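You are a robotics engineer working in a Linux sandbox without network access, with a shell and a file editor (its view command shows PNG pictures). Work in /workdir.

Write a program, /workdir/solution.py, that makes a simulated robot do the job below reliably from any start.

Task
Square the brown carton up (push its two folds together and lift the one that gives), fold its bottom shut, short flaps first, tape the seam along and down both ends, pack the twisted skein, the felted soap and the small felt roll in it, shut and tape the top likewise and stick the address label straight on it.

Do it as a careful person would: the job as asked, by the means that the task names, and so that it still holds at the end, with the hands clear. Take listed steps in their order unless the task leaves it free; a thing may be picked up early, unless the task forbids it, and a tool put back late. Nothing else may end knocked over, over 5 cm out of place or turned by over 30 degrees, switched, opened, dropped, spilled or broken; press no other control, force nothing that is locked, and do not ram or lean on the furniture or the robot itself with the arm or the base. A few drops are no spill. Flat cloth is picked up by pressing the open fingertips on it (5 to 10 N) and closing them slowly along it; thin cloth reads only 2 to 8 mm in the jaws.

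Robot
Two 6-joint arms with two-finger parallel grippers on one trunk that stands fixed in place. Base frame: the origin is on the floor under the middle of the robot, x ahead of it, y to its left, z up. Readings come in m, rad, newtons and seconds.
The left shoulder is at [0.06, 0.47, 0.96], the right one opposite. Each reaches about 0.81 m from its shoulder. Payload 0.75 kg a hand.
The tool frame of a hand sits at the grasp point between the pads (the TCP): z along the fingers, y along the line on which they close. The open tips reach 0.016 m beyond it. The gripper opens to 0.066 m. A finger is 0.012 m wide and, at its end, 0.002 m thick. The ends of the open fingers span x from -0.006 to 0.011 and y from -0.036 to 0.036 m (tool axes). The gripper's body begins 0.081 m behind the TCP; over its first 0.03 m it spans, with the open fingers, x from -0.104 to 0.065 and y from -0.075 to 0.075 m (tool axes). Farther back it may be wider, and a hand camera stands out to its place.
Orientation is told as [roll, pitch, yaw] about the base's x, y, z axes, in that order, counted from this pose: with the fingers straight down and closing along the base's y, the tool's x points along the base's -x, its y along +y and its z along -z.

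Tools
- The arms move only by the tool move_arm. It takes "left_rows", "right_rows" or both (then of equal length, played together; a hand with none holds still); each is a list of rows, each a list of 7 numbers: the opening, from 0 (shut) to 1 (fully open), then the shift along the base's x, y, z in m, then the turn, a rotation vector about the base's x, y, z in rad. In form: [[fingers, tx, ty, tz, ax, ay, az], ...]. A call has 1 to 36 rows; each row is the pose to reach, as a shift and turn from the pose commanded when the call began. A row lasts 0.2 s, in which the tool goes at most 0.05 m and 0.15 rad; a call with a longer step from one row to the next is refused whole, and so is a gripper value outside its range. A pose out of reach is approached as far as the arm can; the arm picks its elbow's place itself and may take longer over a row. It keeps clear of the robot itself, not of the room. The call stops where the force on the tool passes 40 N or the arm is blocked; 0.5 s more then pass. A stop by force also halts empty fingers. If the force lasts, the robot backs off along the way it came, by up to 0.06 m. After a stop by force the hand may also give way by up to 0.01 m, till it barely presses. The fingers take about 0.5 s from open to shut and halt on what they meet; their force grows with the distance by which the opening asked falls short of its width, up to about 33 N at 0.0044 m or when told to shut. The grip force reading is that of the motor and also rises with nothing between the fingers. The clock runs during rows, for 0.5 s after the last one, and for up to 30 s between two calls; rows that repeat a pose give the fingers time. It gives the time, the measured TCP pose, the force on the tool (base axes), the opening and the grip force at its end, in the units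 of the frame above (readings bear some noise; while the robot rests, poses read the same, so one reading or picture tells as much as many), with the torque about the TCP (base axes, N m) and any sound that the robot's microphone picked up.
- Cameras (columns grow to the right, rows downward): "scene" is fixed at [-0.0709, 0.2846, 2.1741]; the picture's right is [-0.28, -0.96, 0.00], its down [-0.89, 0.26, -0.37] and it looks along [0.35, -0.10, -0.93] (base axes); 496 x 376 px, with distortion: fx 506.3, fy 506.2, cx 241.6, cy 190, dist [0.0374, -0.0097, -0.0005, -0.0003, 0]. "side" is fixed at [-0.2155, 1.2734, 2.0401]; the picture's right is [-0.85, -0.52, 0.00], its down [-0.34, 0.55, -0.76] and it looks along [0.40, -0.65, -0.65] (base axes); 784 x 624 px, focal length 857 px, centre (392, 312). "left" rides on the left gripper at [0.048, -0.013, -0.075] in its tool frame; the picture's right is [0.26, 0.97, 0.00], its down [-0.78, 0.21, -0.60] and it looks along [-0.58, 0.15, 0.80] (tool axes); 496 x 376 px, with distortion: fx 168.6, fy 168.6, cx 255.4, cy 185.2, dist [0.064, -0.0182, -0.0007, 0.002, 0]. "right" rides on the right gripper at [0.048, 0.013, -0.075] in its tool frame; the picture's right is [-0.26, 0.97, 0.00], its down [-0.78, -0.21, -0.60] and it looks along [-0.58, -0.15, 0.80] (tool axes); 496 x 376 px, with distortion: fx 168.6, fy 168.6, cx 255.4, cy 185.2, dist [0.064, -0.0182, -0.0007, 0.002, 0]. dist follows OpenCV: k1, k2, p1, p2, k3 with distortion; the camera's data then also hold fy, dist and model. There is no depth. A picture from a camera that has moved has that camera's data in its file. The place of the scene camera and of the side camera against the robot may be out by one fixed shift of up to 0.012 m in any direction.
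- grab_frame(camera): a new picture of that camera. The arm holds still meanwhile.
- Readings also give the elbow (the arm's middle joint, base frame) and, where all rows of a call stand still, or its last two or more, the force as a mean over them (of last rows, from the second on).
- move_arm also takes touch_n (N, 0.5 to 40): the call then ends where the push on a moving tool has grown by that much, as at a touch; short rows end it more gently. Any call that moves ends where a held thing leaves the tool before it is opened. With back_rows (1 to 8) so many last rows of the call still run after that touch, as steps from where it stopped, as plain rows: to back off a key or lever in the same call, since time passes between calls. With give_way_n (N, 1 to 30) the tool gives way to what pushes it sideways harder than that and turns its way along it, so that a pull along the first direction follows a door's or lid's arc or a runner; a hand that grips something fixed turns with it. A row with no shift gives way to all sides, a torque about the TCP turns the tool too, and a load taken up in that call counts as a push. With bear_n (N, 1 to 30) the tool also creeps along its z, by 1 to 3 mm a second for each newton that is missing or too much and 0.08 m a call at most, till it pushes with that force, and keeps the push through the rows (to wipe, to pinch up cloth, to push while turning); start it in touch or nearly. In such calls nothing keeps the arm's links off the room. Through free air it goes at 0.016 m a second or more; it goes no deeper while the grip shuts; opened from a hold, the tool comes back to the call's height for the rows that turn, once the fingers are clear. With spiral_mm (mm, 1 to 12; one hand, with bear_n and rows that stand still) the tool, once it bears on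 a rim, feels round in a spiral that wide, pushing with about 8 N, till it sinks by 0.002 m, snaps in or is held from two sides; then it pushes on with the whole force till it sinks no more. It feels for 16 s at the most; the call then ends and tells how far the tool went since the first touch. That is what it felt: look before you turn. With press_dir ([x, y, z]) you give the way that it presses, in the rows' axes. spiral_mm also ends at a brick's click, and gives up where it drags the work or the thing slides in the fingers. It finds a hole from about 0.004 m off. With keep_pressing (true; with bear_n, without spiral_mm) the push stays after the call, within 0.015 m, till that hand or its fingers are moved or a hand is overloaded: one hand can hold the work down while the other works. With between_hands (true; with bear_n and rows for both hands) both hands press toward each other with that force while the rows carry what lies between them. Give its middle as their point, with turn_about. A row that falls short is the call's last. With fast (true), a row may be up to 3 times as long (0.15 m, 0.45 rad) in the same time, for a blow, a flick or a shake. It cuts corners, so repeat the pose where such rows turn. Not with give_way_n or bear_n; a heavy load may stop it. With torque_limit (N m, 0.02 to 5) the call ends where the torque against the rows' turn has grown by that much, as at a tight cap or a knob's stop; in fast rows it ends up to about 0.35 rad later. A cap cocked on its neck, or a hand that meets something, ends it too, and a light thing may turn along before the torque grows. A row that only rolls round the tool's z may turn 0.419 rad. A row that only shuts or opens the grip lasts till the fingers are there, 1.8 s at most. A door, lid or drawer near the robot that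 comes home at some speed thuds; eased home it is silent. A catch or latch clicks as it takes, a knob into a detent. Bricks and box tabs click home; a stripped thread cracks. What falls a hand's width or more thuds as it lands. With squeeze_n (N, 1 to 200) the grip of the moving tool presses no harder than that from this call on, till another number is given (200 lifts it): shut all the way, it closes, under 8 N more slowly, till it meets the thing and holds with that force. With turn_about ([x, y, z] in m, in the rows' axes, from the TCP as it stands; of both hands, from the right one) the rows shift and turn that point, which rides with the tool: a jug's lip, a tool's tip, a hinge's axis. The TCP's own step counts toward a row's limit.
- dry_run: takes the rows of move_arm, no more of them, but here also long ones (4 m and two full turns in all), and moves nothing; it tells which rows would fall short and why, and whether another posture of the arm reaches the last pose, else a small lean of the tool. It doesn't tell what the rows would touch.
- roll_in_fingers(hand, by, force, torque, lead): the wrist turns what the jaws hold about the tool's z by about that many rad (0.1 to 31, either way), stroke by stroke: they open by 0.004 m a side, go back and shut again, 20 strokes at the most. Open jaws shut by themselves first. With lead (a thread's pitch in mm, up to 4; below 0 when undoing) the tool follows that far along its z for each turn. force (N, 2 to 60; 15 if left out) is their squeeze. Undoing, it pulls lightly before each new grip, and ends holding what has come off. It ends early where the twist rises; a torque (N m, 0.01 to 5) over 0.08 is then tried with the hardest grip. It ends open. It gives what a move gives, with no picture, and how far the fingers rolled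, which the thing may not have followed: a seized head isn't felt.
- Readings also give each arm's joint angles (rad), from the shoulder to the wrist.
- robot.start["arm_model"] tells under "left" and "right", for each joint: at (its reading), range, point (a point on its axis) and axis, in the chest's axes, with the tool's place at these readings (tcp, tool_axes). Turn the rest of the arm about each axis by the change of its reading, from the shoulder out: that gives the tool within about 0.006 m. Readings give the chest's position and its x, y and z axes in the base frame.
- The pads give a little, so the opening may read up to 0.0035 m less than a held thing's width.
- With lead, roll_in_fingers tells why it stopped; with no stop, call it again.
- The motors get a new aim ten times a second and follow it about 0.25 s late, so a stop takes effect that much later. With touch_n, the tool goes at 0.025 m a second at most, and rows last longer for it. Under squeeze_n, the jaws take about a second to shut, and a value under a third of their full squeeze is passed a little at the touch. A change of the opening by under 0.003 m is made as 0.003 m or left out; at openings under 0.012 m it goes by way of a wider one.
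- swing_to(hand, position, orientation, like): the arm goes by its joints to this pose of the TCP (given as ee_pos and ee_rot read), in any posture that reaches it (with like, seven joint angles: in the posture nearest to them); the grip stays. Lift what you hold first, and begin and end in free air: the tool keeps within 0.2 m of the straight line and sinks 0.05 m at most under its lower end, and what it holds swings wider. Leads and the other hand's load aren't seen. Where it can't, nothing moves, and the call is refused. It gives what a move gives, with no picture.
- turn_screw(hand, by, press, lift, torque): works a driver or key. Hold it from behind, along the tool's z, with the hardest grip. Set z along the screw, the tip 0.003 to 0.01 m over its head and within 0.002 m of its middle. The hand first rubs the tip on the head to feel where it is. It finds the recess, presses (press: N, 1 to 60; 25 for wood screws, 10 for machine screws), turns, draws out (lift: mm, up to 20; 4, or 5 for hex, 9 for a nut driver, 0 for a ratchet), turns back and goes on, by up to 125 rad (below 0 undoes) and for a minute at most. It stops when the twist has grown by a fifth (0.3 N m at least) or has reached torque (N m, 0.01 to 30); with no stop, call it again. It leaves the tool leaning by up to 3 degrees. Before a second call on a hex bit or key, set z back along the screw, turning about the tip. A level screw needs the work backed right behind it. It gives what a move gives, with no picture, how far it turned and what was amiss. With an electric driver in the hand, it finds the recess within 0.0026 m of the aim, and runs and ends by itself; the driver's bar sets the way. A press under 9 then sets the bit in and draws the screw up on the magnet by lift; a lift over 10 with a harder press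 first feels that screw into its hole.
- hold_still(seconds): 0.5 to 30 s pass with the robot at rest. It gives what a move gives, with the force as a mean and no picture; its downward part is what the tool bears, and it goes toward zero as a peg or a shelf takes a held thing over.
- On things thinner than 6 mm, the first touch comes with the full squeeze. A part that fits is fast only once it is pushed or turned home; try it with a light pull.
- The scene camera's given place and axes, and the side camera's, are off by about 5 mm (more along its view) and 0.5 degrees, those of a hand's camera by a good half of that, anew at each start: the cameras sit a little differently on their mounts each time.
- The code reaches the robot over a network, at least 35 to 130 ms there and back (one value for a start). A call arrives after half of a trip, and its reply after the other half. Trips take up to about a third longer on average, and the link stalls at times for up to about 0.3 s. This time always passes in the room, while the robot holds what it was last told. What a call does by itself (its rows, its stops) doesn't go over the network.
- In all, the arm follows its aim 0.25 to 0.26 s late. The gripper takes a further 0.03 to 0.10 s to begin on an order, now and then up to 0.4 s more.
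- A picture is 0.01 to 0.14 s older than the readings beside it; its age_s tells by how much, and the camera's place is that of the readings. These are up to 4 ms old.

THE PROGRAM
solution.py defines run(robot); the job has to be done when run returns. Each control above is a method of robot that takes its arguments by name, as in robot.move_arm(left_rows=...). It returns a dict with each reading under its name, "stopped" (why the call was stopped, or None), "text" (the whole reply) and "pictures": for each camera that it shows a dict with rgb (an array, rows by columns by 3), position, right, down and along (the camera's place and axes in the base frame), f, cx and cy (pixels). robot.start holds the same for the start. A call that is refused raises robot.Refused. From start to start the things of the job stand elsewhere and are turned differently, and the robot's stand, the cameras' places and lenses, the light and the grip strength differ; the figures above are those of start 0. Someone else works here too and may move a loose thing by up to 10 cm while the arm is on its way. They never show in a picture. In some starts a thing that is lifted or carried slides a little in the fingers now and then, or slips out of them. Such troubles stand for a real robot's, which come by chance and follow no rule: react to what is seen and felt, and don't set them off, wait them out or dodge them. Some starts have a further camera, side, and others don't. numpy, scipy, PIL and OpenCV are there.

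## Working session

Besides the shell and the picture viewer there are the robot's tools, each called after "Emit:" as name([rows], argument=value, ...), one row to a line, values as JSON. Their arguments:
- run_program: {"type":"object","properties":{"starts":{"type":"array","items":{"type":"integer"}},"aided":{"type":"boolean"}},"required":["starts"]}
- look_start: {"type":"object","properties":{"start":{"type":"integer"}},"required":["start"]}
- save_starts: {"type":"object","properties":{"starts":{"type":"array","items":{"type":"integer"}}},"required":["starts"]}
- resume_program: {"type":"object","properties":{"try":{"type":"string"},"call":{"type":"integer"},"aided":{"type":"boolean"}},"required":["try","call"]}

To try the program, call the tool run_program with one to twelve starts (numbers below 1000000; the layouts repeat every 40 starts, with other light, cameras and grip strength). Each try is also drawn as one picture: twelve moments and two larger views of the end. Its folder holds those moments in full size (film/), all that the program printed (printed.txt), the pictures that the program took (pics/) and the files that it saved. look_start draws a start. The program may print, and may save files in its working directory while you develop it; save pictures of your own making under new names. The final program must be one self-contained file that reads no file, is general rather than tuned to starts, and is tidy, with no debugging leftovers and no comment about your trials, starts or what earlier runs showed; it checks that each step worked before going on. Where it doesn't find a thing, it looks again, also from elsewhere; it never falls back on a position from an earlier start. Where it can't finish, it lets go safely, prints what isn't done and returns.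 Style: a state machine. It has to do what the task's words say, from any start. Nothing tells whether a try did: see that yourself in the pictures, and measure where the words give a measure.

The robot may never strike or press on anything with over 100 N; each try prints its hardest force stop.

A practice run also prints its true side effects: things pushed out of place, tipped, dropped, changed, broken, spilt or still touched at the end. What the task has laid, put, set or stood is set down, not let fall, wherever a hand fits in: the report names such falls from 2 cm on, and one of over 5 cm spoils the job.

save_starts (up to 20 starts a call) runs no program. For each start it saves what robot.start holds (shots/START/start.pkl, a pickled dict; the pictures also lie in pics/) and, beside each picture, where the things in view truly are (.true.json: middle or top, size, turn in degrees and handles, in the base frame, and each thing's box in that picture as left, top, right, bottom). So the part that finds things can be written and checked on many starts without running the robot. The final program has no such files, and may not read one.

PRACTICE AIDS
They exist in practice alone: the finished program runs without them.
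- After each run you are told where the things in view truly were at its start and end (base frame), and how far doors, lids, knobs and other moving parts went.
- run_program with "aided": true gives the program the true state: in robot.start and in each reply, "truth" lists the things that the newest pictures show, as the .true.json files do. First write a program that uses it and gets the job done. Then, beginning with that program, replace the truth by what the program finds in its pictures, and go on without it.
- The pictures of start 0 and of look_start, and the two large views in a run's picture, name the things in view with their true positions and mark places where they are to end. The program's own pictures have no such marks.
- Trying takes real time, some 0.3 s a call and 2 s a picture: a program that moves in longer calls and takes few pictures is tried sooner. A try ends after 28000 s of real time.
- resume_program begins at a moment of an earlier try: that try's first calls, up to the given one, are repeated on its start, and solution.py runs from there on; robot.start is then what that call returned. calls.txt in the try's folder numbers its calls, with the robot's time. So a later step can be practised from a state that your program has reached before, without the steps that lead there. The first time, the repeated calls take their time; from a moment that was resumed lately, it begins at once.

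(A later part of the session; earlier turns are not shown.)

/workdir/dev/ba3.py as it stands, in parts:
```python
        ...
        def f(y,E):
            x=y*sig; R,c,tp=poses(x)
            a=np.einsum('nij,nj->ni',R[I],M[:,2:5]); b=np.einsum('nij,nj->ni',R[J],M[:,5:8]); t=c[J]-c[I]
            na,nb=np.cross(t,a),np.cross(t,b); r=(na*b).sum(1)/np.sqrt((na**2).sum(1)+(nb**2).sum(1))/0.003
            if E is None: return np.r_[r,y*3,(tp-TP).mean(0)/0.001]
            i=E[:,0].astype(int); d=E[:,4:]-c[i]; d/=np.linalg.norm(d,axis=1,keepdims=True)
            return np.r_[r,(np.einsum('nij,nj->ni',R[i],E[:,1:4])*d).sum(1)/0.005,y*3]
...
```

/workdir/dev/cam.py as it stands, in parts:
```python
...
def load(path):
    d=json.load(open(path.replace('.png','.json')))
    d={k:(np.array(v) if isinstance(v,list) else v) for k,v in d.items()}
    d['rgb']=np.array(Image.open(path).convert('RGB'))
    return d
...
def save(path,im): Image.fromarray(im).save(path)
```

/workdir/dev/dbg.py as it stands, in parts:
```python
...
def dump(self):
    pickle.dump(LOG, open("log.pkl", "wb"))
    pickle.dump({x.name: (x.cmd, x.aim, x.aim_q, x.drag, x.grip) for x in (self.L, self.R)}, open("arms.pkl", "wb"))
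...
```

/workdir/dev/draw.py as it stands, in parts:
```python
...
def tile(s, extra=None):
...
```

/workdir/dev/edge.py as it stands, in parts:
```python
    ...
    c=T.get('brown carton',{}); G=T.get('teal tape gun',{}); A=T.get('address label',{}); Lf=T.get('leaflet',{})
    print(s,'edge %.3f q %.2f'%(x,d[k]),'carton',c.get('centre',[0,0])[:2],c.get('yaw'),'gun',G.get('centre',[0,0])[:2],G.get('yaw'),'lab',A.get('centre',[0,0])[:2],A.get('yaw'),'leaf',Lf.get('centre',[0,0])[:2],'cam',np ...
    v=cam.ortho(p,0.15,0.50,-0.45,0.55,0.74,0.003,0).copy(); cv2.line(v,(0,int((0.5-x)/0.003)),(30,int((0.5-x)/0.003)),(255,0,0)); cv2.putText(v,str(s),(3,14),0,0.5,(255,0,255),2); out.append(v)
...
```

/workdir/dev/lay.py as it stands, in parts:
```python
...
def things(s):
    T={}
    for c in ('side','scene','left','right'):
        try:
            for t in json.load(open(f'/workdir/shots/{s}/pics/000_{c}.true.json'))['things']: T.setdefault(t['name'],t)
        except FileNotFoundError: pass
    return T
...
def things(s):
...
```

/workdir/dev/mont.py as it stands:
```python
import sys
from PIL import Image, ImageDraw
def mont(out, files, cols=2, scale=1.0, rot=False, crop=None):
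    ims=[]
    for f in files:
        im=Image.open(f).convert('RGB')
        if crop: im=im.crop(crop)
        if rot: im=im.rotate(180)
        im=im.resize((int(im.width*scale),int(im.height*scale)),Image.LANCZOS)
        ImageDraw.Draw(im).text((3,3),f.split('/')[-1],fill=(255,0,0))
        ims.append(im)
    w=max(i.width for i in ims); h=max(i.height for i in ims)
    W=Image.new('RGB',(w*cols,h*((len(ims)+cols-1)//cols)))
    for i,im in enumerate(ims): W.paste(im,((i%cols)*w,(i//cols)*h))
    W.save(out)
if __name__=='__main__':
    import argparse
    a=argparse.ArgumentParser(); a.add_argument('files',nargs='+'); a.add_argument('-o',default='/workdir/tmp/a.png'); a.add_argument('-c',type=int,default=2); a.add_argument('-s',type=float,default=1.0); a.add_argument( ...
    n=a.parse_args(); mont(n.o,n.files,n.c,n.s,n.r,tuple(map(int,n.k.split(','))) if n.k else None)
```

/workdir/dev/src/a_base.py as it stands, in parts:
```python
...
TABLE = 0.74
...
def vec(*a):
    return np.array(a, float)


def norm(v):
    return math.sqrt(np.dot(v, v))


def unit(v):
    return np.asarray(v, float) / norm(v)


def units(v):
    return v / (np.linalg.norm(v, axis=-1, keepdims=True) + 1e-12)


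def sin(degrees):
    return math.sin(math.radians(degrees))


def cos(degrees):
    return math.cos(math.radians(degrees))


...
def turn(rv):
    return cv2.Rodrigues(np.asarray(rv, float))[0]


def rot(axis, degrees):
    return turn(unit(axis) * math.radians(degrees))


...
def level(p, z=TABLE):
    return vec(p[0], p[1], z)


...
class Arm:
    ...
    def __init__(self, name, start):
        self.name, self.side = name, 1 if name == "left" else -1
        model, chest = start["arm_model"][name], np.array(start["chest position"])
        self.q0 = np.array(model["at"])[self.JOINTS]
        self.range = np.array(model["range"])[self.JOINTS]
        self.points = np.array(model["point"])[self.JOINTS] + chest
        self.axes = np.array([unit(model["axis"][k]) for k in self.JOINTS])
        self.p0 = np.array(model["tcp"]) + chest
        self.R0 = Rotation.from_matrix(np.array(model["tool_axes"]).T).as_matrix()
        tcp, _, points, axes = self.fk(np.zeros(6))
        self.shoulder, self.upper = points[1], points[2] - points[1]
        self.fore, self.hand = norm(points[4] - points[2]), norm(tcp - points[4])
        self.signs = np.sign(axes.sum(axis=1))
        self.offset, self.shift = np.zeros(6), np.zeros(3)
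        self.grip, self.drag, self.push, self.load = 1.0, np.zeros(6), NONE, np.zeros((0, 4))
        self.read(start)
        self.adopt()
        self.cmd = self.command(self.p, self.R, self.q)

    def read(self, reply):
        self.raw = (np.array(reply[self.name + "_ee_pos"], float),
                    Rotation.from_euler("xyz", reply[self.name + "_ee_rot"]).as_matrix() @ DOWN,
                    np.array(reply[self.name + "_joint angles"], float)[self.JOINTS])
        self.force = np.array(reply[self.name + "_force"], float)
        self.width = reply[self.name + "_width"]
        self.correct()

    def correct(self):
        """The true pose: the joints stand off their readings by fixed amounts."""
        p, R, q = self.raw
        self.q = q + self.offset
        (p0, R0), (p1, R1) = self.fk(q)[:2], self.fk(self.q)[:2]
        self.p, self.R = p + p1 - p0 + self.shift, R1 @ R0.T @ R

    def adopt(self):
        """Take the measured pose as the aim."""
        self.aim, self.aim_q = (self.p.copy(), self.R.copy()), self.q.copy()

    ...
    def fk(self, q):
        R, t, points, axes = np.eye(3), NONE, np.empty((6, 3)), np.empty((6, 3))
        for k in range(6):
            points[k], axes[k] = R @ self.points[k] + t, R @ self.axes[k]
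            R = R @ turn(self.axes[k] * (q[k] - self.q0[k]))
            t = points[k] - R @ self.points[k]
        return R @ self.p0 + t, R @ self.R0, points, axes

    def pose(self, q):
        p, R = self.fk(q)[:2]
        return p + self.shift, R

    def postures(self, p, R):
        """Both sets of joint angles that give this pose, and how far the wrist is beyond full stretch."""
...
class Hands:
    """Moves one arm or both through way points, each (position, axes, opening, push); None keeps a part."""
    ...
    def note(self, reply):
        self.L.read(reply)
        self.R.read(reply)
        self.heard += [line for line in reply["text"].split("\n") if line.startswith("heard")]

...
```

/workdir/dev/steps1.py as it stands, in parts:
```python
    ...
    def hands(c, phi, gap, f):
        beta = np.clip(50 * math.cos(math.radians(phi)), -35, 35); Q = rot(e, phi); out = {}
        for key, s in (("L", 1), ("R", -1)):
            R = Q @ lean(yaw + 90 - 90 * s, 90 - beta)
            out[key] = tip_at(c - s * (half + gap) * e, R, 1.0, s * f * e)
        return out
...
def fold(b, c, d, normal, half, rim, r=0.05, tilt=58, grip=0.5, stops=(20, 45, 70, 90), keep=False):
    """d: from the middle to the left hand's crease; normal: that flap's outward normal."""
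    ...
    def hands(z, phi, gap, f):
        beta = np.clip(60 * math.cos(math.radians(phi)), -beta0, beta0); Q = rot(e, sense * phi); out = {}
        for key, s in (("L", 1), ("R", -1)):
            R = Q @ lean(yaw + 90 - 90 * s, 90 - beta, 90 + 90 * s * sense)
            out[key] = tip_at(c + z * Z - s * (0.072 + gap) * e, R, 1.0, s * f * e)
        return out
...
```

View /workdir/tmp/a.png

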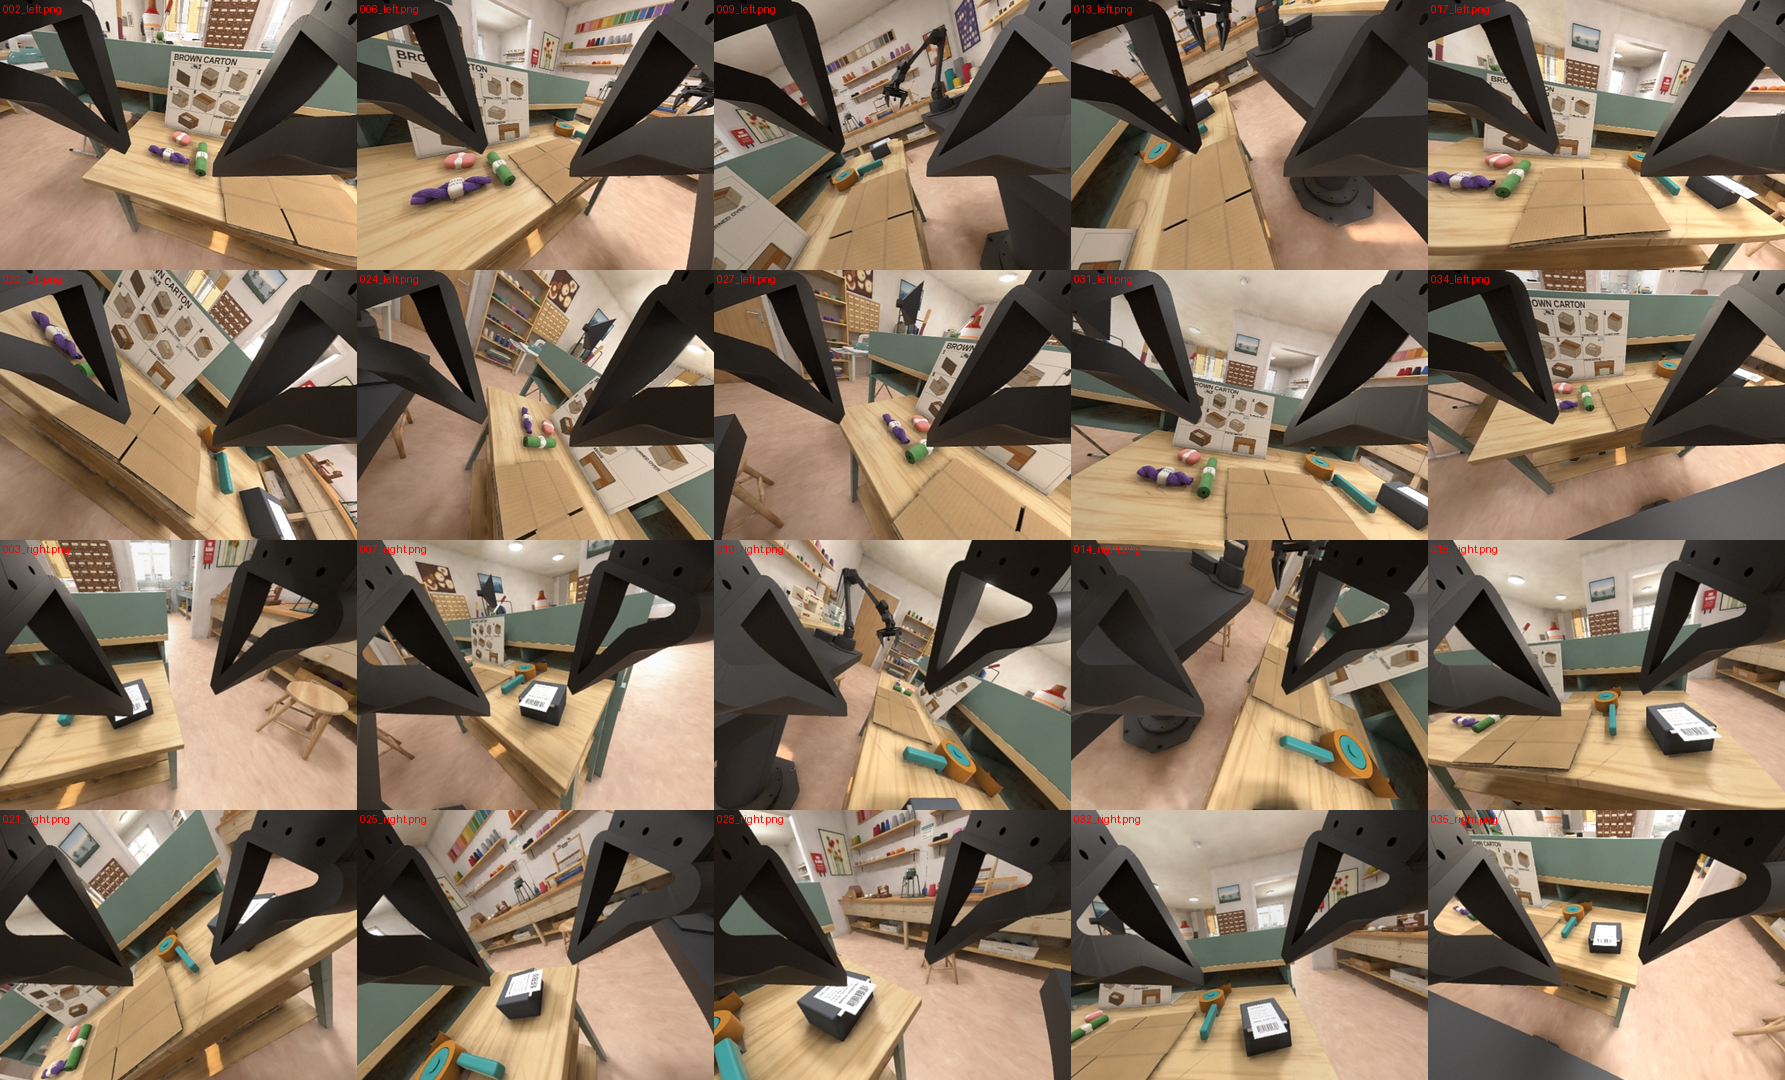

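View /workdir/tmp/b.png

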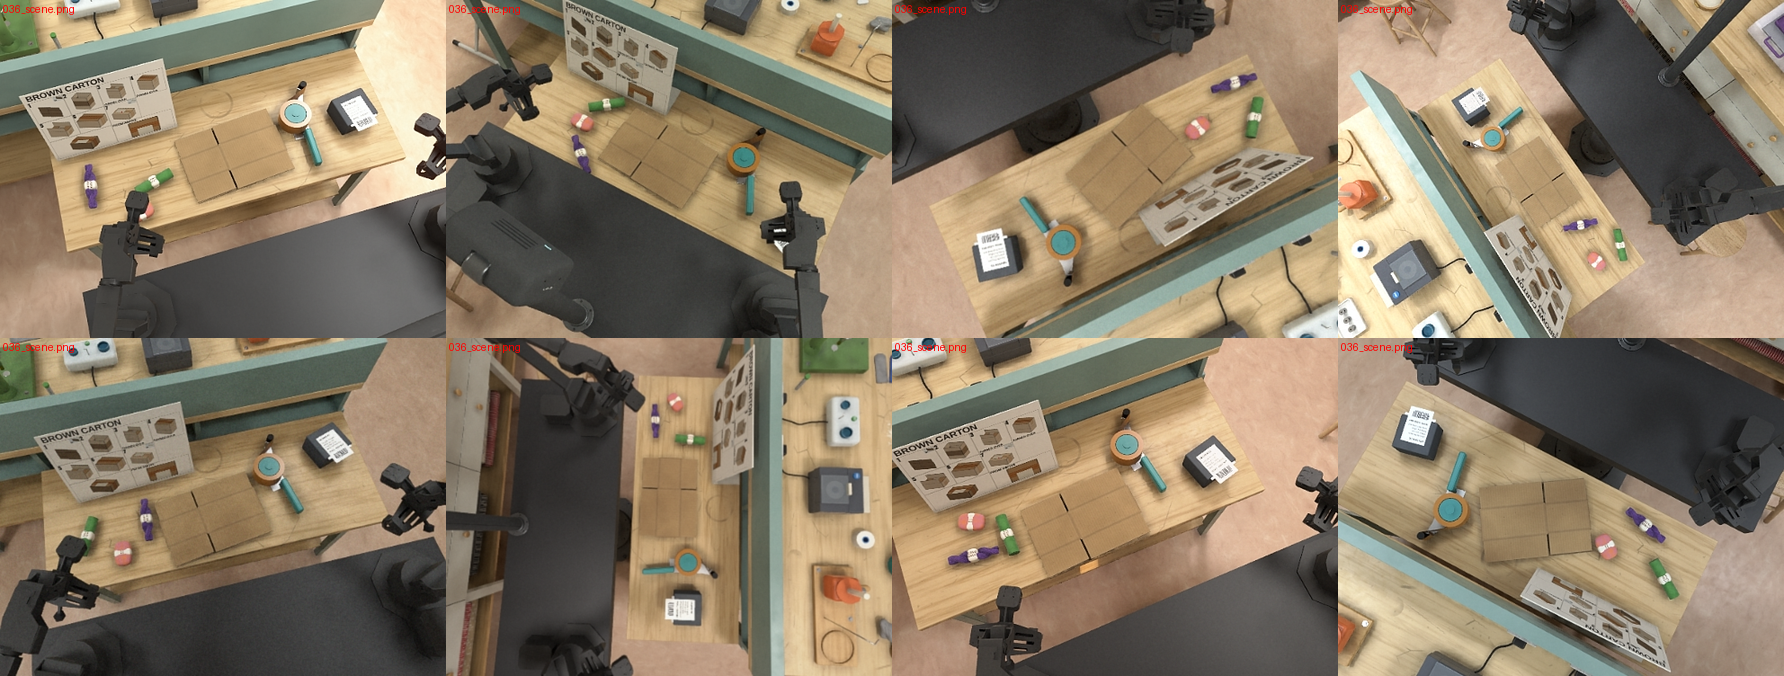

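```bash
cd /workdir/dev/src && cat > b_eyes.py <<'E'


# ---------------------------------------------------------------- pictures

class View:
    """One picture, with the place of its camera."""

    def __init__(self, picture, camera, arm=None):
        self.rgb, self.camera, self.arm = np.ascontiguousarray(picture["rgb"]), camera, arm
        self.given = np.array(picture["position"], float), np.column_stack([picture[k] for k in ("right", "down", "along")])
        self.K = np.array([[picture["f"], 0, picture["cx"]], [0, picture.get("fy", picture["f"]), picture["cy"]], [0, 0, 1]])
        self.dist = np.array(picture.get("dist", np.zeros(5)), float)
        if arm:
            self.raw, self.model = arm.raw, arm.fk(arm.raw[2])[:2]
        smooth = cv2.GaussianBlur(self.rgb.astype(np.float32), (0, 0), 0.8)
        self.log = np.log(smooth + 10)
        bright, dull = smooth.max(axis=2), smooth.min(axis=2)
        grey = ((bright < 115) & (bright - dull < 0.18 * bright + 5)).astype(np.uint8)
        self.robot = cv2.dilate(cv2.morphologyEx(grey, cv2.MORPH_OPEN, np.ones((4, 4))), np.ones((5, 5)))
        self.position, self.axes = self.given

    def place(self, mount):
        """Correct the camera's place for its mount (turn, shift) and for the offsets of the arm that bears it."""
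        position, axes = self.given
        position, axes = position + axes @ mount[3:], axes @ turn(mount[:3])
        if self.arm:
            (p, _, q), (p0, R0) = self.raw, self.model
            p1, R1 = self.arm.pose(q + self.arm.offset)
            position, axes = p + p1 - p0 + R1 @ R0.T @ (position - p), R1 @ R0.T @ axes
        self.position, self.axes = position, axes
        return self

    def project(self, points):
        local = (points - self.position) @ self.axes
        depth = np.maximum(local[..., 2], 1e-6)
        x, y = local[..., 0] / depth, local[..., 1] / depth
        k1, k2, p1, p2, k3 = self.dist
        r2 = np.minimum(x * x + y * y, 4.0)
        scale = 1 + r2 * (k1 + r2 * (k2 + r2 * k3))
        u = (x * scale + 2 * p1 * x * y + p2 * (r2 + 2 * x * x)) * self.K[0, 0] + self.K[0, 2]
        v = (y * scale + 2 * p2 * x * y + p1 * (r2 + 2 * y * y)) * self.K[1, 1] + self.K[1, 2]
        return np.where((r2 < 4.0)[..., None], np.stack([u, v], axis=-1), -1e3)

    def bearings(self, pixels):
        """Directions in the camera's own axes."""
        flat = cv2.undistortPoints(np.asarray(pixels, float).reshape(-1, 1, 2), self.K, self.dist)[:, 0]
        return units(np.column_stack([flat, np.ones(len(flat))]))

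    def on_plane(self, pixels, z):
        rays = self.bearings(pixels) @ self.axes.T
        return self.position + rays * ((z - self.position[2]) / np.minimum(rays[:, 2:], -1e-3))

    @staticmethod
    def at(image, pixels, outside=0):
        column, row = np.rint(pixels[..., 0]).astype(int), np.rint(pixels[..., 1]).astype(int)
        inside = (column > 1) & (row > 1) & (column < image.shape[1] - 2) & (row < image.shape[0] - 2)
        values = image[row * inside, column * inside]
        values[~inside] = outside
        return values

    def clear(self, pixels):
        return self.at(self.robot, pixels, 1) == 0

    def sees(self, points, panels):
        """Which points no panel (corner and two sides) hides."""
        seen = np.ones(len(points), bool)
        away = np.linalg.norm(points - self.position, axis=1)
        for corner, a, b in panels:
            inverse = np.linalg.inv(np.column_stack([a, b, np.cross(a, b)]))
            eye, ray = inverse @ (self.position - corner), (points - self.position) @ inverse.T
            k = -eye[2] / np.where(np.abs(ray[:, 2]) < 1e-9, 1e-9, ray[:, 2])
            hit = eye[:2] + k[:, None] * ray[:, :2]
            seen &= ~((k > 0) & ((1 - k) * away > 0.008) & (np.abs(hit - 0.5) < 0.51).all(axis=1))
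        return seen

    def across(self, points, tangents):
        """Pixels of points on edges, and the directions across these edges."""
        pixels = self.project(points)
        along = units(self.project(points + 0.001 * tangents) - pixels)
        return pixels, along[..., ::-1] * [1, -1]

    def edges(self, shape, window):
        """For the shape's points that show an edge within the window: their numbers and the planes that hold the edges."""
        points, tangents, panels = shape
        pixels, normals = self.across(points, tangents)
        which = np.flatnonzero(self.clear(pixels) & self.sees(points, panels))
        if not len(which):
            return which, np.zeros((0, 3)), 0
        pixels, normals = pixels[which], normals[which]
        width = np.clip(window * self.K[0, 0] / np.linalg.norm(points[which] - self.position, axis=1), 1.2, 9.0)[:, None]
        steps = np.arange(-16, 16.1, 0.5)
        line = (pixels[:, None] + steps[:, None] * normals[:, None]).astype(np.float32)
        profile = cv2.remap(self.log, line[..., 0], line[..., 1], cv2.INTER_LINEAR, borderMode=cv2.BORDER_REPLICATE)
        slope = np.linalg.norm(np.gradient(profile, axis=1), axis=2) * self.clear(line)
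        weight = np.minimum(slope, 0.12) * np.exp(-0.5 * (steps / width) ** 2)
        found = weight.max(axis=1) > 0.018
        off = (weight ** 4 @ steps) / ((weight ** 4).sum(axis=1) + 1e-20)
        spot, along = pixels + off[:, None] * normals, normals[:, ::-1] * [1, -1]
        return which[found], units(np.cross(self.bearings(spot), self.bearings(spot + along)))[found], len(which)

    def gaps(self, points, planes):
        """How far points lie off the planes of their edges, in units of the expected error."""
        local = (points - self.position) @ self.axes
        return (local * planes).sum(axis=1) / (0.0008 + 0.3 * np.linalg.norm(local, axis=1) / self.K[0, 0])

    def response(self, spread):
        """For six directions, how much of an edge lies within so many pixels, over what is usual around."""
        gx, gy = (cv2.Sobel(self.log, -1, *order, scale=0.125) for order in ((1, 0), (0, 1)))
        slopes = [np.linalg.norm(gx * cos(a) + gy * sin(a), axis=2) for a in range(0, 180, 30)]
        size = 2 * int(spread) + 1
        maps = []
        for k, slope in enumerate(slopes):
            edge = np.clip((slope - slopes[k - 3] - 0.008) / 0.05, 0, 1) * (self.robot == 0)
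            edge = cv2.GaussianBlur(cv2.dilate(edge.astype(np.float32), np.ones((size, size))), (0, 0), 0.5 + 0.5 * spread)
            maps.append((edge - cv2.blur(edge, (8 * size + 9,) * 2)) * (self.robot == 0))
        return np.stack(maps, axis=-1)

    def match(self, response, points, tangents):
        """The response at points on edges."""
        pixels, normals = self.across(points, tangents)
        bins = np.rint(np.arctan2(normals[..., 1], normals[..., 0]) / math.radians(30)).astype(int) % 6
        return np.take_along_axis(self.at(response, pixels), bins[..., None], axis=-1)[..., 0]


def outline(lines, panels=()):
    """A shape: points along lines (start, end, number of points), their directions, and the panels that may hide them."""
    points = [a + np.outer((np.arange(n) + 0.5) / n, b - a) for a, b, n in lines]
    return np.vstack(points), np.vstack([np.tile(unit(b - a), (n, 1)) for a, b, n in lines]), list(panels)


def placed(shape, x, y, yaw):
    points, tangents, panels = shape
    R, t = rot(Z, yaw), vec(x, y, TABLE)
    return points @ R.T + t, tangents @ R.T, [(R @ c + t, R @ a, R @ b) for c, a, b in panels]


def search(shape, views, guess, span, turn_span, step):
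    """The places (x, y, yaw) on the table around a guess where a shape meets most edges, the best first."""
    offsets = np.arange(-span, span + 1e-6, step)
    shifts = np.array([(dx, dy, 0) for dx in offsets for dy in offsets])
    yaws = guess[2] + np.arange(-turn_span, turn_span + 1e-6, 400 * step)
    scores = np.zeros((len(yaws), len(shifts)))
    for view in views:
        response = view.response(min(4.0, 0.6 * step * view.K[0, 0] / norm(view.position - level(guess))))
        for k, yaw in enumerate(yaws):
            points, tangents, panels = placed(shape, *guess[:2], yaw)
            seen = np.flatnonzero(view.sees(points, panels))[::2]
            scores[k] += view.match(response, points[seen] + shifts[:, None], tangents[seen]).sum(axis=1)
    peaks = []
    for flat in np.argsort(-scores, axis=None)[:300]:
        k, i = divmod(flat, len(shifts))
        peak = vec(guess[0] + shifts[i, 0], guess[1] + shifts[i, 1], yaws[k])
        if all(norm((peak - other) * vec(1, 1, 0.002)) > 2.5 * step for other in peaks):
            peaks.append(peak)
    return peaks[:3]


def refine(shape_of, start, spread, views, windows=(0.007, 0.004, 0.003, 0.002)):
    """Fit the numbers of a shape to the edges in the views. Also gives the share of its visible points that lie on one."""
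    start, spread, y, share = np.array(start, float), np.array(spread, float), np.zeros(len(start)), 0.0
    for window in windows:
        shape = shape_of(start + y * spread)
        found = [view.edges(shape, window) for view in views]

        def gaps(y):
            points = shape_of(start + y * spread)[0]
            return np.concatenate([view.gaps(points[which], planes) for view, (which, planes, _) in zip(views, found)] + [2 * y])

        y = least_squares(gaps, y, loss="cauchy", f_scale=1.5, diff_step=None, max_nfev=5).x
        share = (np.abs(gaps(y)[:-len(y)]) < 1.5).sum() / (sum(f[2] for f in found) + 20)
    return start + y * spread, share


def flat_carton():
    """The flat carton about the middle of its lower long wall; x runs from its left fold to its right fold."""
    lines = [(vec(-0.105, -0.05, 0.004), vec(-0.105, 0.05, 0.004), 8), (vec(0.245, -0.05, 0.008), vec(0.245, 0.05, 0.008), 8)]
    for k in (1, -1):
        for (x0, y0), (x1, y1), z, n in (((-0.1, 0.1215), (0.03, 0.1215), 0.002, 10), ((0.04, 0.1215), (0.24, 0.1215), 0.011, 16),
                                         ((-0.1015, 0.055), (-0.1015, 0.115), 0.004, 6), ((0.035, 0.055), (0.035, 0.115), 0.01, 6),
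                                         ((0.2415, 0.055), (0.2415, 0.115), 0.008, 6)):
            lines.append((vec(x0, k * y0, z), vec(x1, k * y1, z), n))
    return outline(lines)


def matches(views):
    """Pairs of bearings to the same features: numbers of the two views and the bearing in each."""
    sift, matcher, features, rows = cv2.SIFT_create(nfeatures=1200, contrastThreshold=0.02), cv2.BFMatcher(), [], []
    for view in views:
        grey = cv2.resize(cv2.cvtColor(view.rgb, cv2.COLOR_RGB2GRAY), None, fx=2, fy=2, interpolation=cv2.INTER_CUBIC)
        spots, codes = sift.detectAndCompute(grey, cv2.resize(1 - view.robot, None, fx=2, fy=2))
        features.append((view.bearings(np.array([s.pt for s in spots]) / 2 - 0.25), codes) if len(spots) > 10 else None)
    for i, j in itertools.combinations(range(len(views)), 2):
        if features[i] is None or features[j] is None:
            continue
        pairs = [a for a, b in matcher.knnMatch(features[i][1], features[j][1], k=2) if a.distance < 0.7 * b.distance]
        a, b = features[i][0][[m.queryIdx for m in pairs]], features[j][0][[m.trainIdx for m in pairs]]
        good = np.abs(np.cross(a @ views[i].axes.T, b @ views[j].axes.T) @ unit(views[j].position - views[i].position)) < 0.12
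        if good.sum() >= 8:
            rows += [(i, j, *x, *y) for x, y in zip(a[good], b[good])][::1 + good.sum() // 50]
    return np.array(rows)


class Eyes:
    """Takes pictures and works out where the cameras and the hands truly are."""

    def __init__(self, hands):
        self.hands = hands
        self.mounts = {camera: np.zeros(6) for camera in ("left", "right", "scene")}

    def look(self, arm=None):
        camera = arm.name if arm else "scene"
        reply = self.hands.robot.grab_frame(camera=camera)
        self.hands.note(reply)
        return View(reply["pictures"][camera], camera, arm).place(self.mounts[camera])

    def calibrate(self, views):
        """Fit joint offsets, camera mounts and the flat carton's place to features and edges; gives that place."""
        arms, pairs, flat = (self.hands.L, self.hands.R), matches(views), flat_carton()
        first, second = pairs[:, 0].astype(int), pairs[:, 1].astype(int)
        per_arm = [0.02] * 3 + [0.07] * 3 + [0.004] * 3 + [0.005] * 3 + [0.003] * 3
        spread = np.array(per_arm * 2 + [0.01] * 3 + [0.012] * 3 + [0.05, 0.05, 10])
        base = np.zeros(len(spread))

        def apply(y):
            x = base + y * spread
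            for arm, part in zip(arms, (x[:15], x[15:30])):
                arm.offset, arm.shift, self.mounts[arm.name] = part[:6], part[6:9], part[9:]
            self.mounts["scene"] = x[30:36]
            for view in views:
                view.place(self.mounts[view.camera])
            return x[36:]

        def residuals(y, found):
            points = placed(flat, *apply(y))[0]
            places, axes = np.array([v.position for v in views]), np.array([v.axes for v in views])
            a, b = np.einsum("nij,nj->ni", axes[first], pairs[:, 2:5]), np.einsum("nij,nj->ni", axes[second], pairs[:, 5:])
            na, nb = np.cross(places[second] - places[first], a), np.cross(places[second] - places[first], b)
            parts = [(na * b).sum(axis=1) / np.sqrt((na ** 2 + nb ** 2).sum(axis=1)) / 0.003, 3 * y]
            if found:
                return np.concatenate(parts + [v.gaps(points[which], planes) for v, (which, planes, _) in zip(views, found)])
            drift = [np.mean([v.position - v.given[0] for v in views if v.arm is arm], axis=0) / 0.002 for arm in arms]
            return np.concatenate(parts + drift)

        y = np.zeros(len(spread))
        for scale in (8, 2):
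            y = least_squares(residuals, y, args=(None,), loss="cauchy", f_scale=scale, max_nfev=8).x
        apply(y)
        steep = sorted(views, key=lambda v: -v.clear(v.project(placed(flat, 0.44, 0.12, -90)[0])).sum())[:5]
        fits = [refine(lambda x: placed(flat, *x), peak, (0.02, 0.02, 5), views)
                for peak in search(flat, steep, (0.44, 0.12, -90), 0.24, 48, 0.012)]
        base[36:], share = max(fits, key=lambda fit: fit[1])
        for window in (0.01, 0.006, 0.003, 0.002):
            shape = placed(flat, *apply(y))
            found = [view.edges(shape, window * (1.5 if view.arm is None else 1)) for view in views]
            y = least_squares(residuals, y, args=(found,), loss="cauchy", f_scale=1.5, max_nfev=4).x
        place = apply(y)
        for arm in arms:
            arm.correct()
            arm.adopt()
        return place, share


def table_front(views):
    """The x of the table's front edge."""
    xs = np.arange(0.16, 0.45, 0.003)
    points = np.array([[(x, y, TABLE) for y in np.arange(-0.4, 0.5, 0.015)] for x in xs])
    return xs[np.argmax(sum(view.match(view.response(1), points, Y).sum(axis=1) for view in views))]
E
cat > ../off.py <<'E'
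import sys, pickle, time, glob
sys.path.insert(0, '/workdir/dev')
exec(open('/workdir/dev/src/a_base.py').read()); exec(open('/workdir/dev/src/b_eyes.py').read())
import lay
from PIL import Image
np.set_printoptions(precision=1, suppress=True, linewidth=200)
class Fake:
    def __init__(self, start): self.start = start
def survey(s):
    start, log = pickle.load(open(f'/workdir/runs/060_start{s}/survey.pkl', 'rb'))
    h = Hands(Fake(start)); e = Eyes(h); views = []
    for cam, r in log:
        h.note(r); views.append(View(r['pictures'][cam], cam, {'left': h.L, 'right': h.R}.get(cam)))
    truth = {t['name']: t for _, r in log for t in r['truth']}
    return h, e, views, {**lay.things(s), **truth}
E
cat > ../o1.py <<'E'
exec(open('/workdir/dev/off.py').read())
for s in sys.argv[1:]:
    h, e, views, T = survey(int(s)); t = time.time()
    place, share = e.calibrate(views); c = T['brown carton']
    print(s, 'err mm', (place[:2] - c['centre'][:2]) * 1000, 'yaw %.1f share %.2f' % (place[2] - c['yaw'], share), 'front %.3f' % table_front(views), 't %.0f' % (time.time() - t))
    for a in (h.L, h.R): print('   ', np.degrees(a.offset), a.shift * 1000, np.degrees(e.mounts[a.name][:3]), e.mounts[a.name][3:] * 1000)
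    print('   ', np.degrees(e.mounts['scene'][:3]), e.mounts['scene'][3:] * 1000)
    pickle.dump((h.L.offset, h.L.shift, h.R.offset, h.R.shift, e.mounts), open(f'/workdir/tmp/cal{s}.pkl', 'wb'))
E
cd .. && export OMP_NUM_THREADS=1 OPENBLAS_NUM_THREADS=1 && (python3 o1.py 0 3 5 6 > /tmp/x1 2>&1 & python3 o1.py 10 22 26 39 > /tmp/x2 2>&1; wait; cat /tmp/x1 /tmp/x2)
```

```text
Traceback (most recent call last):
  File "/workdir/dev/o1.py", line 3, in <module>
    h, e, views, T = survey(int(s)); t = time.time()
                     ~~~~~~^^^^^^^^
  File "<string>", line 13, in survey
  File "<string>", line 330, in note
  File "<string>", line 146, in read
KeyError: 'left_ee_pos'
Traceback (most recent call last):
  File "/workdir/dev/o1.py", line 3, in <module>
    h, e, views, T = survey(int(s)); t = time.time()
                     ~~~~~~^^^^^^^^
  File "<string>", line 13, in survey
  File "<string>", line 330, in note
  File "<string>", line 146, in read
KeyError: 'left_ee_pos'
```

```bash
cd /workdir/dev && python3 - <<'E'
import pickle
start, log = pickle.load(open('/workdir/runs/060_start0/survey.pkl', 'rb'))
r=log[0][1]; print(r.keys()); print(r['text'][:400]); print(r['pictures']['left'].keys())
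E
sed -n 1,8p ../runs/060_start0/calls.txt; cat ../runs/060_start0/pics/002_left.json | head -c 900; grep -c . ../runs/060_start0/printed.txt
```

```text
dict_keys(['stopped', 'text', 'taken', 'truth', 'pictures'])
taken
dict_keys(['position', 'right', 'down', 'along', 'f', 'cx', 'cy', 'fy', 'dist', 'model', 'age_s', 'rgb'])
1 5.4 s move_arm
2 5.5 s grab_frame
3 5.6 s grab_frame
4 9.3 s move_arm
5 9.4 s grab_frame
6 9.5 s grab_frame
7 12.0 s move_arm
8 12.1 s grab_frame
11cat: ../runs/060_start0/pics/002_left.json: No such file or directory
```

```bash
cd /workdir/dev && python3 - <<'E'
s=open('src/b_eyes.py').read()
s=s.replace('''        reply = self.hands.robot.grab_frame(camera=camera)
        self.hands.note(reply)
        return View(reply["pictures"][camera], camera, arm).place(self.mounts[camera])''','''        picture = self.hands.robot.grab_frame(camera=camera)["pictures"][camera]
        return View(picture, camera, arm).place(self.mounts[camera])''')
open('src/b_eyes.py','w').write(s)
s=open('off.py').read()
s=s.replace('''        h.note(r); views''','''        a = {'left': h.L, 'right': h.R}.get(cam)
        if a:
            a.read(start); p0, R0, _ = a.raw; c0 = start['pictures'][cam]; c = r['pictures'][cam]
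            A = lambda c: np.column_stack([c[k] for k in ("right", "down", "along")])
            R = Rotation.from_matrix(A(c) @ A(c0).T @ R0).as_matrix(); p = c['position'] - R @ R0.T @ (c0['position'] - p0)
            a.raw = p, R, max(a.postures(p, R)[0], key=lambda q: q[4])
        views''')
open('off.py','w').write(s)
E
export OMP_NUM_THREADS=1 OPENBLAS_NUM_THREADS=1 && (python3 o1.py 0 3 5 6 > /tmp/x1 2>&1 & python3 o1.py 10 22 26 39 > /tmp/x2 2>&1; wait; cat /tmp/x1 /tmp/x2)
```

```text
0 err mm [-6.5  2.9] yaw -0.2 share 0.90 front 0.325 t 10
    [-1.2  0.3 -0.   2.9  1.6  1.5] [ 0.4 -0.2 -1.1] [-0.2 -0.2 -0.1] [ 1.7 -0.9 -0.2]
    [-0.4 -0.2  0.2  2.3  1.4 -0.1] [-0.2  0.5  0.2] [ 0.1 -0.2 -0.1] [1.5 0.9 0.9]
    [-0.1  0.1 -0.6] [ 3.9 16.3 16.3]
3 err mm [-2.8 -2. ] yaw -0.0 share 0.87 front 0.181 t 11
    [ 1.6  0.5  0.2 -4.8  0.1 -0.5] [ 0.7 -5.1 -3. ] [-0.3  0.1  0.1] [ 0.   1.  -8.6]
    [ 1.3  0.2  1.  -4.1 -0.7  0.6] [-0.1  0.4  1.3] [-0.  -0.1 -0.1] [-3.9  1.1 -3. ]
    [-1.8 -0.   0.4] [ -8.9 -30.1  -2.4]
5 err mm [-0.7  0.7] yaw 0.0 share 0.76 front 0.283 t 13
    [ 0.2 -0.2  0.3  0.  -1.3 -1.3] [-0.1 -1.6 -4.9] [-0.2  0.5  0. ] [2.1 0.6 3.4]
    [-0.3 -0.4  0.6  1.5 -1.5  0.3] [ 0.2  0.7 -3.5] [-0.3  0.1  0.1] [-1.4 -0.5 -6.2]
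    [0.1 0.  0. ] [ 3.6 -2.3 17.1]
6 err mm [-2.9  3. ] yaw -0.2 share 0.80 front 0.331 t 12
    [-0.   0.1  0.1  0.4 -0.3  0.7] [-0.4  0.1 -3.4] [-0.   0.   0.5] [3.3 0.1 5.8]
    [ 0.5 -0.3  0.3 -1.5  0.6 -1.8] [ 0.1  8.4 -4.5] [ 0.1 -0.1 -0. ] [-2.  -1.6 -0.9]
    [-0.  -0.1  0.1] [-6.6 -0.8 25.7]
10 err mm [-4.5  0.9] yaw -0.7 share 0.90 front 0.277 t 11
    [ 0.7  0.3  0.1 -2.1  0.1  0.8] [-0.4 -1.3 -3. ] [-0.3 -0.1 -0.1] [-0.6  0.8  0.6]
    [ 0.1  0.3 -0.2 -0.3  1.9  0.7] [ 0.5  0.7 -0.9] [ 0.2 -0.1 -0. ] [-1.4  0.5  0.9]
    [-0.1 -0.1  0.3] [-9.5  8.1  8.3]
22 err mm [  2.8 -42.1] yaw -0.3 share 0.48 front 0.178 t 11
    [ 0.1 -0.1  0.4  0.8 -0.2 -3.4] [ -0.5  -0.1 -31.4] [-0.5  0.   0. ] [ 3.2 -5.8 -1.1]
    [-0.7  0.   0.2  3.   0.1 -1.9] [  0.3  -0.  -29.8] [-0.5  0.   0. ] [1.7 2.  2.1]
    [0.2 0.1 0. ] [ 15.6 -60.5  16.5]
26 err mm [ 1.3 -3.8] yaw -1.2 share 0.88 front 0.379 t 13
    [ 0.5 -0.3  0.1 -0.7 -0.1  1.5] [-0.2 -3.5 -5.5] [0.3 0.1 0.1] [-2.2  0.9  8.9]
    [ 0.3 -0.2  0.7 -2.2 -0.5 -2.4] [-0.1  2.1 -2.5] [-0.5  0.2  0. ] [0.3 0.9 2.5]
    [-0.2  1.9 -0. ] [-28.6  -3.2  21.7]
39 err mm [-4.2 -2.3] yaw -0.6 share 0.84 front 0.229 t 12
    [-0.9  0.4  0.1  3.5  0.3 -1.2] [0.4 1.2 0.3] [-0.   0.1  0.1] [ 3.8  0.3 -2.8]
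    [-0.3  0.3  0.2  1.2 -0.2  3.3] [-0.7 -2.2 -0.3] [0.1 0.  0. ] [-1.5  0.2  9. ]
    [-0.1 -0.1 -0.3] [-0.4  3.6 21. ]
```

```bash
cd /workdir/dev && cat > o2.py <<'E'
exec(open('/workdir/dev/off.py').read())
h, e, views, T = survey(int(sys.argv[1]))
_refine = refine
def refine(*a, **k):
    r = _refine(*a, **k); print(np.round(a[1], 3).tolist(), np.round(r[0], 3).tolist(), r[1], h.L.shift * 1000, np.degrees(h.L.offset), np.degrees(h.R.offset)); return r
place, share = e.calibrate(views); c = T['brown carton']; print(c)
ims = []
for v in [views[i] for i in (0, 6, 8, 5, 9, 20)]:
    im = v.rgb.copy(); im[v.robot > 0] //= 2
    for u in v.project(placed(flat_carton(), *place)[0]): cv2.circle(im, (int(round(u[0])), int(round(u[1]))), 1, (255, 0, 255), -1)
    ims.append(cv2.resize(im, (496, 376))[::-1, ::-1])
Image.fromarray(np.vstack([np.hstack(ims[:3]), np.hstack(ims[3:])])).save('/workdir/tmp/a.png')
E
python3 o2.py 22
```

```text
[0.392, 0.168, -90.0] [0.393, 0.17, -89.864] 0.4774774774774775 [  0.6  -0.7 -29.1] [-0.  -0.3  0.5  0.7 -0.3 -3.4] [-0.9 -0.1  0.1  2.9  0.2 -2. ]
[0.404, 0.276, -94.8] [0.405, 0.277, -94.809] 0.45927791771620485 [  0.6  -0.7 -29.1] [-0.  -0.3  0.5  0.7 -0.3 -3.4] [-0.9 -0.1  0.1  2.9  0.2 -2. ]
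[0.368, 0.144, -90.0] [0.365, 0.145, -89.202] 0.4090513489991297 [  0.6  -0.7 -29.1] [-0.  -0.3  0.5  0.7 -0.3 -3.4] [-0.9 -0.1  0.1  2.9  0.2 -2. ]
{'name': 'brown carton', 'centre': [0.387, 0.214, 0.742], 'size': [0.21, 0.101, 0.004], 'yaw': -90.0, 'tilt': 0, 'foot_top_z': [0.74, 0.743]}
```

View /workdir/tmp/a.png

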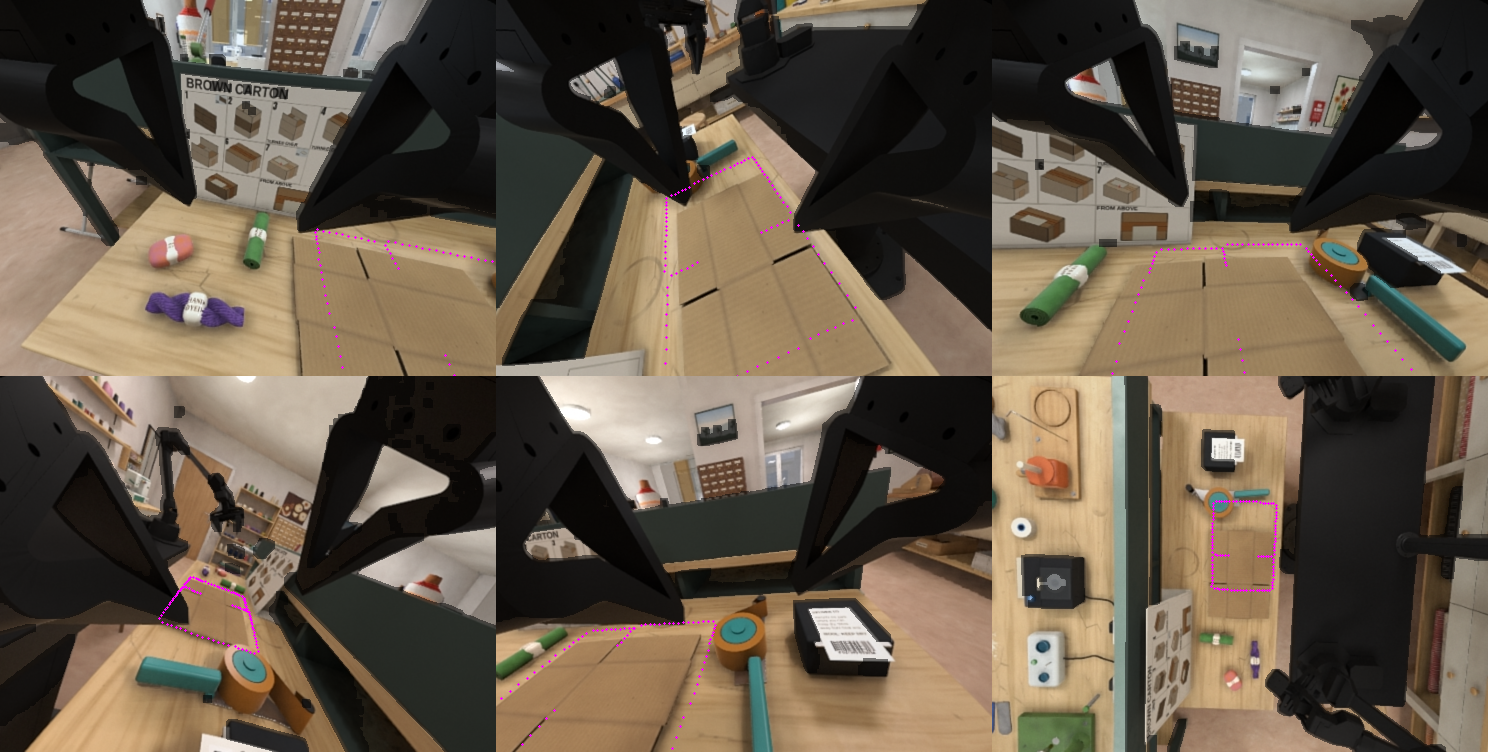

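```bash
cd /workdir/dev && python3 - <<'E'
s=open('src/b_eyes.py').read()
s=s.replace('''def outline(lines''','''def soften(residuals, scale):
    """Residuals whose squares grow only slowly beyond the scale, so that strays count little."""
    return scale * np.sign(residuals) * np.sqrt(np.log1p((residuals / scale) ** 2))


def outline(lines''')
s=s.replace('''            return np.concatenate([view.gaps(points[which], planes) for view, (which, planes, _) in zip(views, found)] + [2 * y])

        y = least_squares(gaps, y, loss="cauchy", f_scale=1.5, diff_step=None, max_nfev=5).x
        share = (np.abs(gaps(y)[:-len(y)]) < 1.5).sum() / (sum(f[2] for f in found) + 20)''','''            return np.concatenate([view.gaps(points[which], planes) for view, (which, planes, _) in zip(views, found)])

        y = least_squares(lambda y: np.r_[soften(gaps(y), 1.5), 2 * y], y, max_nfev=5).x
        share = (np.abs(gaps(y)) < 1.5).sum() / (sum(f[2] for f in found) + 20)''')
s=s.replace("def residuals(y, found):","def residuals(y, scale, found=None):")
s=s.replace("parts = [(na * b).sum(axis=1) / np.sqrt((na ** 2 + nb ** 2).sum(axis=1)) / 0.003, 3 * y]","parts = [soften((na * b).sum(axis=1) / np.sqrt((na ** 2 + nb ** 2).sum(axis=1)) / 0.003, scale), 2 * y]")
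s=s.replace("return np.concatenate(parts + [v.gaps(points[which], planes) for v, (which, planes, _) in zip(views, found)])","""gaps = [v.gaps(points[which], planes) for v, (which, planes, _) in zip(views, found)]
                return np.concatenate(parts + [soften(np.concatenate(gaps), scale)])""")
s=s.replace("""y = least_squares(residuals, y, args=(None,), loss="cauchy", f_scale=scale, max_nfev=8).x""","y = least_squares(residuals, y, args=(scale,), max_nfev=8).x")
s=s.replace("""y = least_squares(residuals, y, args=(found,), loss="cauchy", f_scale=1.5, max_nfev=4).x""","y = least_squares(residuals, y, args=(1.5, found), max_nfev=5).x")
s=s.replace("for scale in (8, 2):","for scale in (10, 3, 1.5):")
open('src/b_eyes.py','w').write(s)
E
cat >> o1.py <<'E'
    ims = []
    for a in (h.L, h.R):
        vs = [v for v in views if v.arm is a]; im = np.sort([v.rgb.max(axis=2) for v in vs], axis=0)[-2]; v = vs[0]
        a.raw = v.raw; a.correct()
        im = cv2.cvtColor(cv2.resize(im, None, fx=4, fy=4, interpolation=cv2.INTER_CUBIC), cv2.COLOR_GRAY2RGB)
        for k in (1, -1):
            P = np.array([[x, k * y, 0.016] for x in (-0.006, 0.006) for y in (0.033, 0.035)])
            U = (v.project(a.p + P @ a.R.T) + 0.5) * 4
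            for u in U: cv2.circle(im, tuple(np.rint(u).astype(int).tolist()), 2, (255, 0, 0), -1)
            c = U.mean(0).astype(int); ims.append(im[c[1] - 70:c[1] + 70, c[0] - 70:c[0] + 70])
    Image.fromarray(np.hstack(ims)).save(f'/workdir/tmp/tips{s}.png')
E
export OMP_NUM_THREADS=1 OPENBLAS_NUM_THREADS=1 && (python3 o1.py 0 3 5 6 > /tmp/x1 2>&1 & python3 o1.py 10 22 26 39 > /tmp/x2 2>&1; wait; cat /tmp/x1 /tmp/x2); python3 mont.py -c 2 /workdir/tmp/tips*.png
```

```text
0 err mm [-5.9  1.6] yaw -0.3 share 0.90 front 0.325 t 13
    [-1.   0.3 -0.1  2.9  1.6  1.5] [ 1.8 -0.2 -1. ] [-0.2 -0.1 -0.1] [ 1.7 -0.9 -0.2]
    [-0.6 -0.2  0.2  2.3  1.4 -0. ] [-1.4  0.6  0.1] [ 0.1 -0.2 -0.1] [1.5 0.9 1. ]
    [-0.3  0.1 -0.5] [ 4.1  8.  13.7]
3 err mm [-3.2  0.8] yaw 0.1 share 0.87 front 0.181 t 14
    [ 1.5  0.4  0.3 -4.8  0.  -0.5] [-0.2 -2.9 -2.3] [-0.2  0.1  0.1] [ 0.   0.9 -8.2]
    [ 1.4  0.3  1.  -4.1 -0.7  0.6] [0.4 2.5 1.8] [ 0.  -0.2 -0.1] [-3.6  1.2 -2.8]
    [-0.6 -0.3  0.1] [-4.6 -0.   1.3]
5 err mm [ 0.4 -0. ] yaw -0.0 share 0.78 front 0.283 t 15
    [ 0.2 -0.2  0.3  0.  -1.3 -1.1] [-0.3 -0.7 -4.3] [-0.1  0.3  0.2] [2.8 0.3 3.6]
    [-0.3 -0.4  0.6  1.5 -1.5  0.2] [ 0.5 -0.  -2.5] [-0.3  0.1  0.1] [-1.6 -0.9 -5.3]
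    [-0.  -0.   0.1] [ 5.7 -3.4 17.2]
6 err mm [-3.1 -0.8] yaw -0.2 share 0.78 front 0.328 t 14
    [-0.   0.2  0.   0.4 -0.3  0.2] [-0.7 -3.4 -3.3] [-0.   0.3  0.2] [3.  0.2 5.5]
    [ 0.5 -0.3  0.4 -1.5  0.6 -1.8] [ 0.3  4.4 -3.9] [ 0.1 -0.1 -0. ] [-1.9 -1.6 -0.9]
    [ 0.  -0.1  0.1] [-8.6 -3.1 21.6]
10 err mm [-4.6  1. ] yaw -0.6 share 0.90 front 0.277 t 13
    [ 0.6  0.3  0.1 -2.1  0.1  0.7] [-0.8 -1.5 -3. ] [-0.3 -0.1 -0.1] [-0.6  1.   0.6]
    [ 0.2  0.3 -0.2 -0.3  1.9  0.7] [ 0.9  0.6 -1. ] [ 0.2 -0.1 -0. ] [-1.4  0.6  0.9]
    [-0.1 -0.1  0.2] [-7.9  7.1  8. ]
22 err mm [-2.6  1.7] yaw -0.5 share 0.86 front 0.229 t 14
    [-0.2  0.1  0.3  0.8 -0.2 -3.5] [ 0.1  0.4 -1.7] [-0.4  0.   0. ] [ 3.  -4.2 -2. ]
    [-0.8 -0.  -0.   3.   0.3 -2. ] [-0.4 -0.5 -1.6] [-0.4  0.1  0. ] [1.4 3.4 2.1]
    [-0.2  0.  -0.2] [ 2.2  1.8 28.7]
26 err mm [-1.4  0.4] yaw -0.6 share 0.82 front 0.379 t 15
    [ 0.3 -0.1  0.  -0.7 -0.1  1.6] [-0.6 -1.8 -5.9] [0.3 0.1 0.1] [-2.8  2.   7.9]
    [ 0.5 -0.2  0.7 -2.2 -0.5 -2.4] [ 0.2  2.5 -2.1] [-0.3  0.2  0.1] [0.  1.6 2.6]
    [-0.2  0.5  0. ] [ 3.9 -0.9 13.9]
39 err mm [-4.1 -2.2] yaw -0.6 share 0.84 front 0.229 t 14
    [-0.8  0.4  0.1  3.5  0.3 -1.2] [1.  1.7 0.5] [-0.   0.1  0. ] [ 3.7  0.2 -2.8]
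    [-0.4  0.3  0.1  1.2 -0.2  3.3] [-1.2 -1.6 -0.7] [0.1 0.  0. ] [-1.4  0.7  8.2]
    [-0.1 -0.1 -0.3] [-1.2  3.5 17.5]
```

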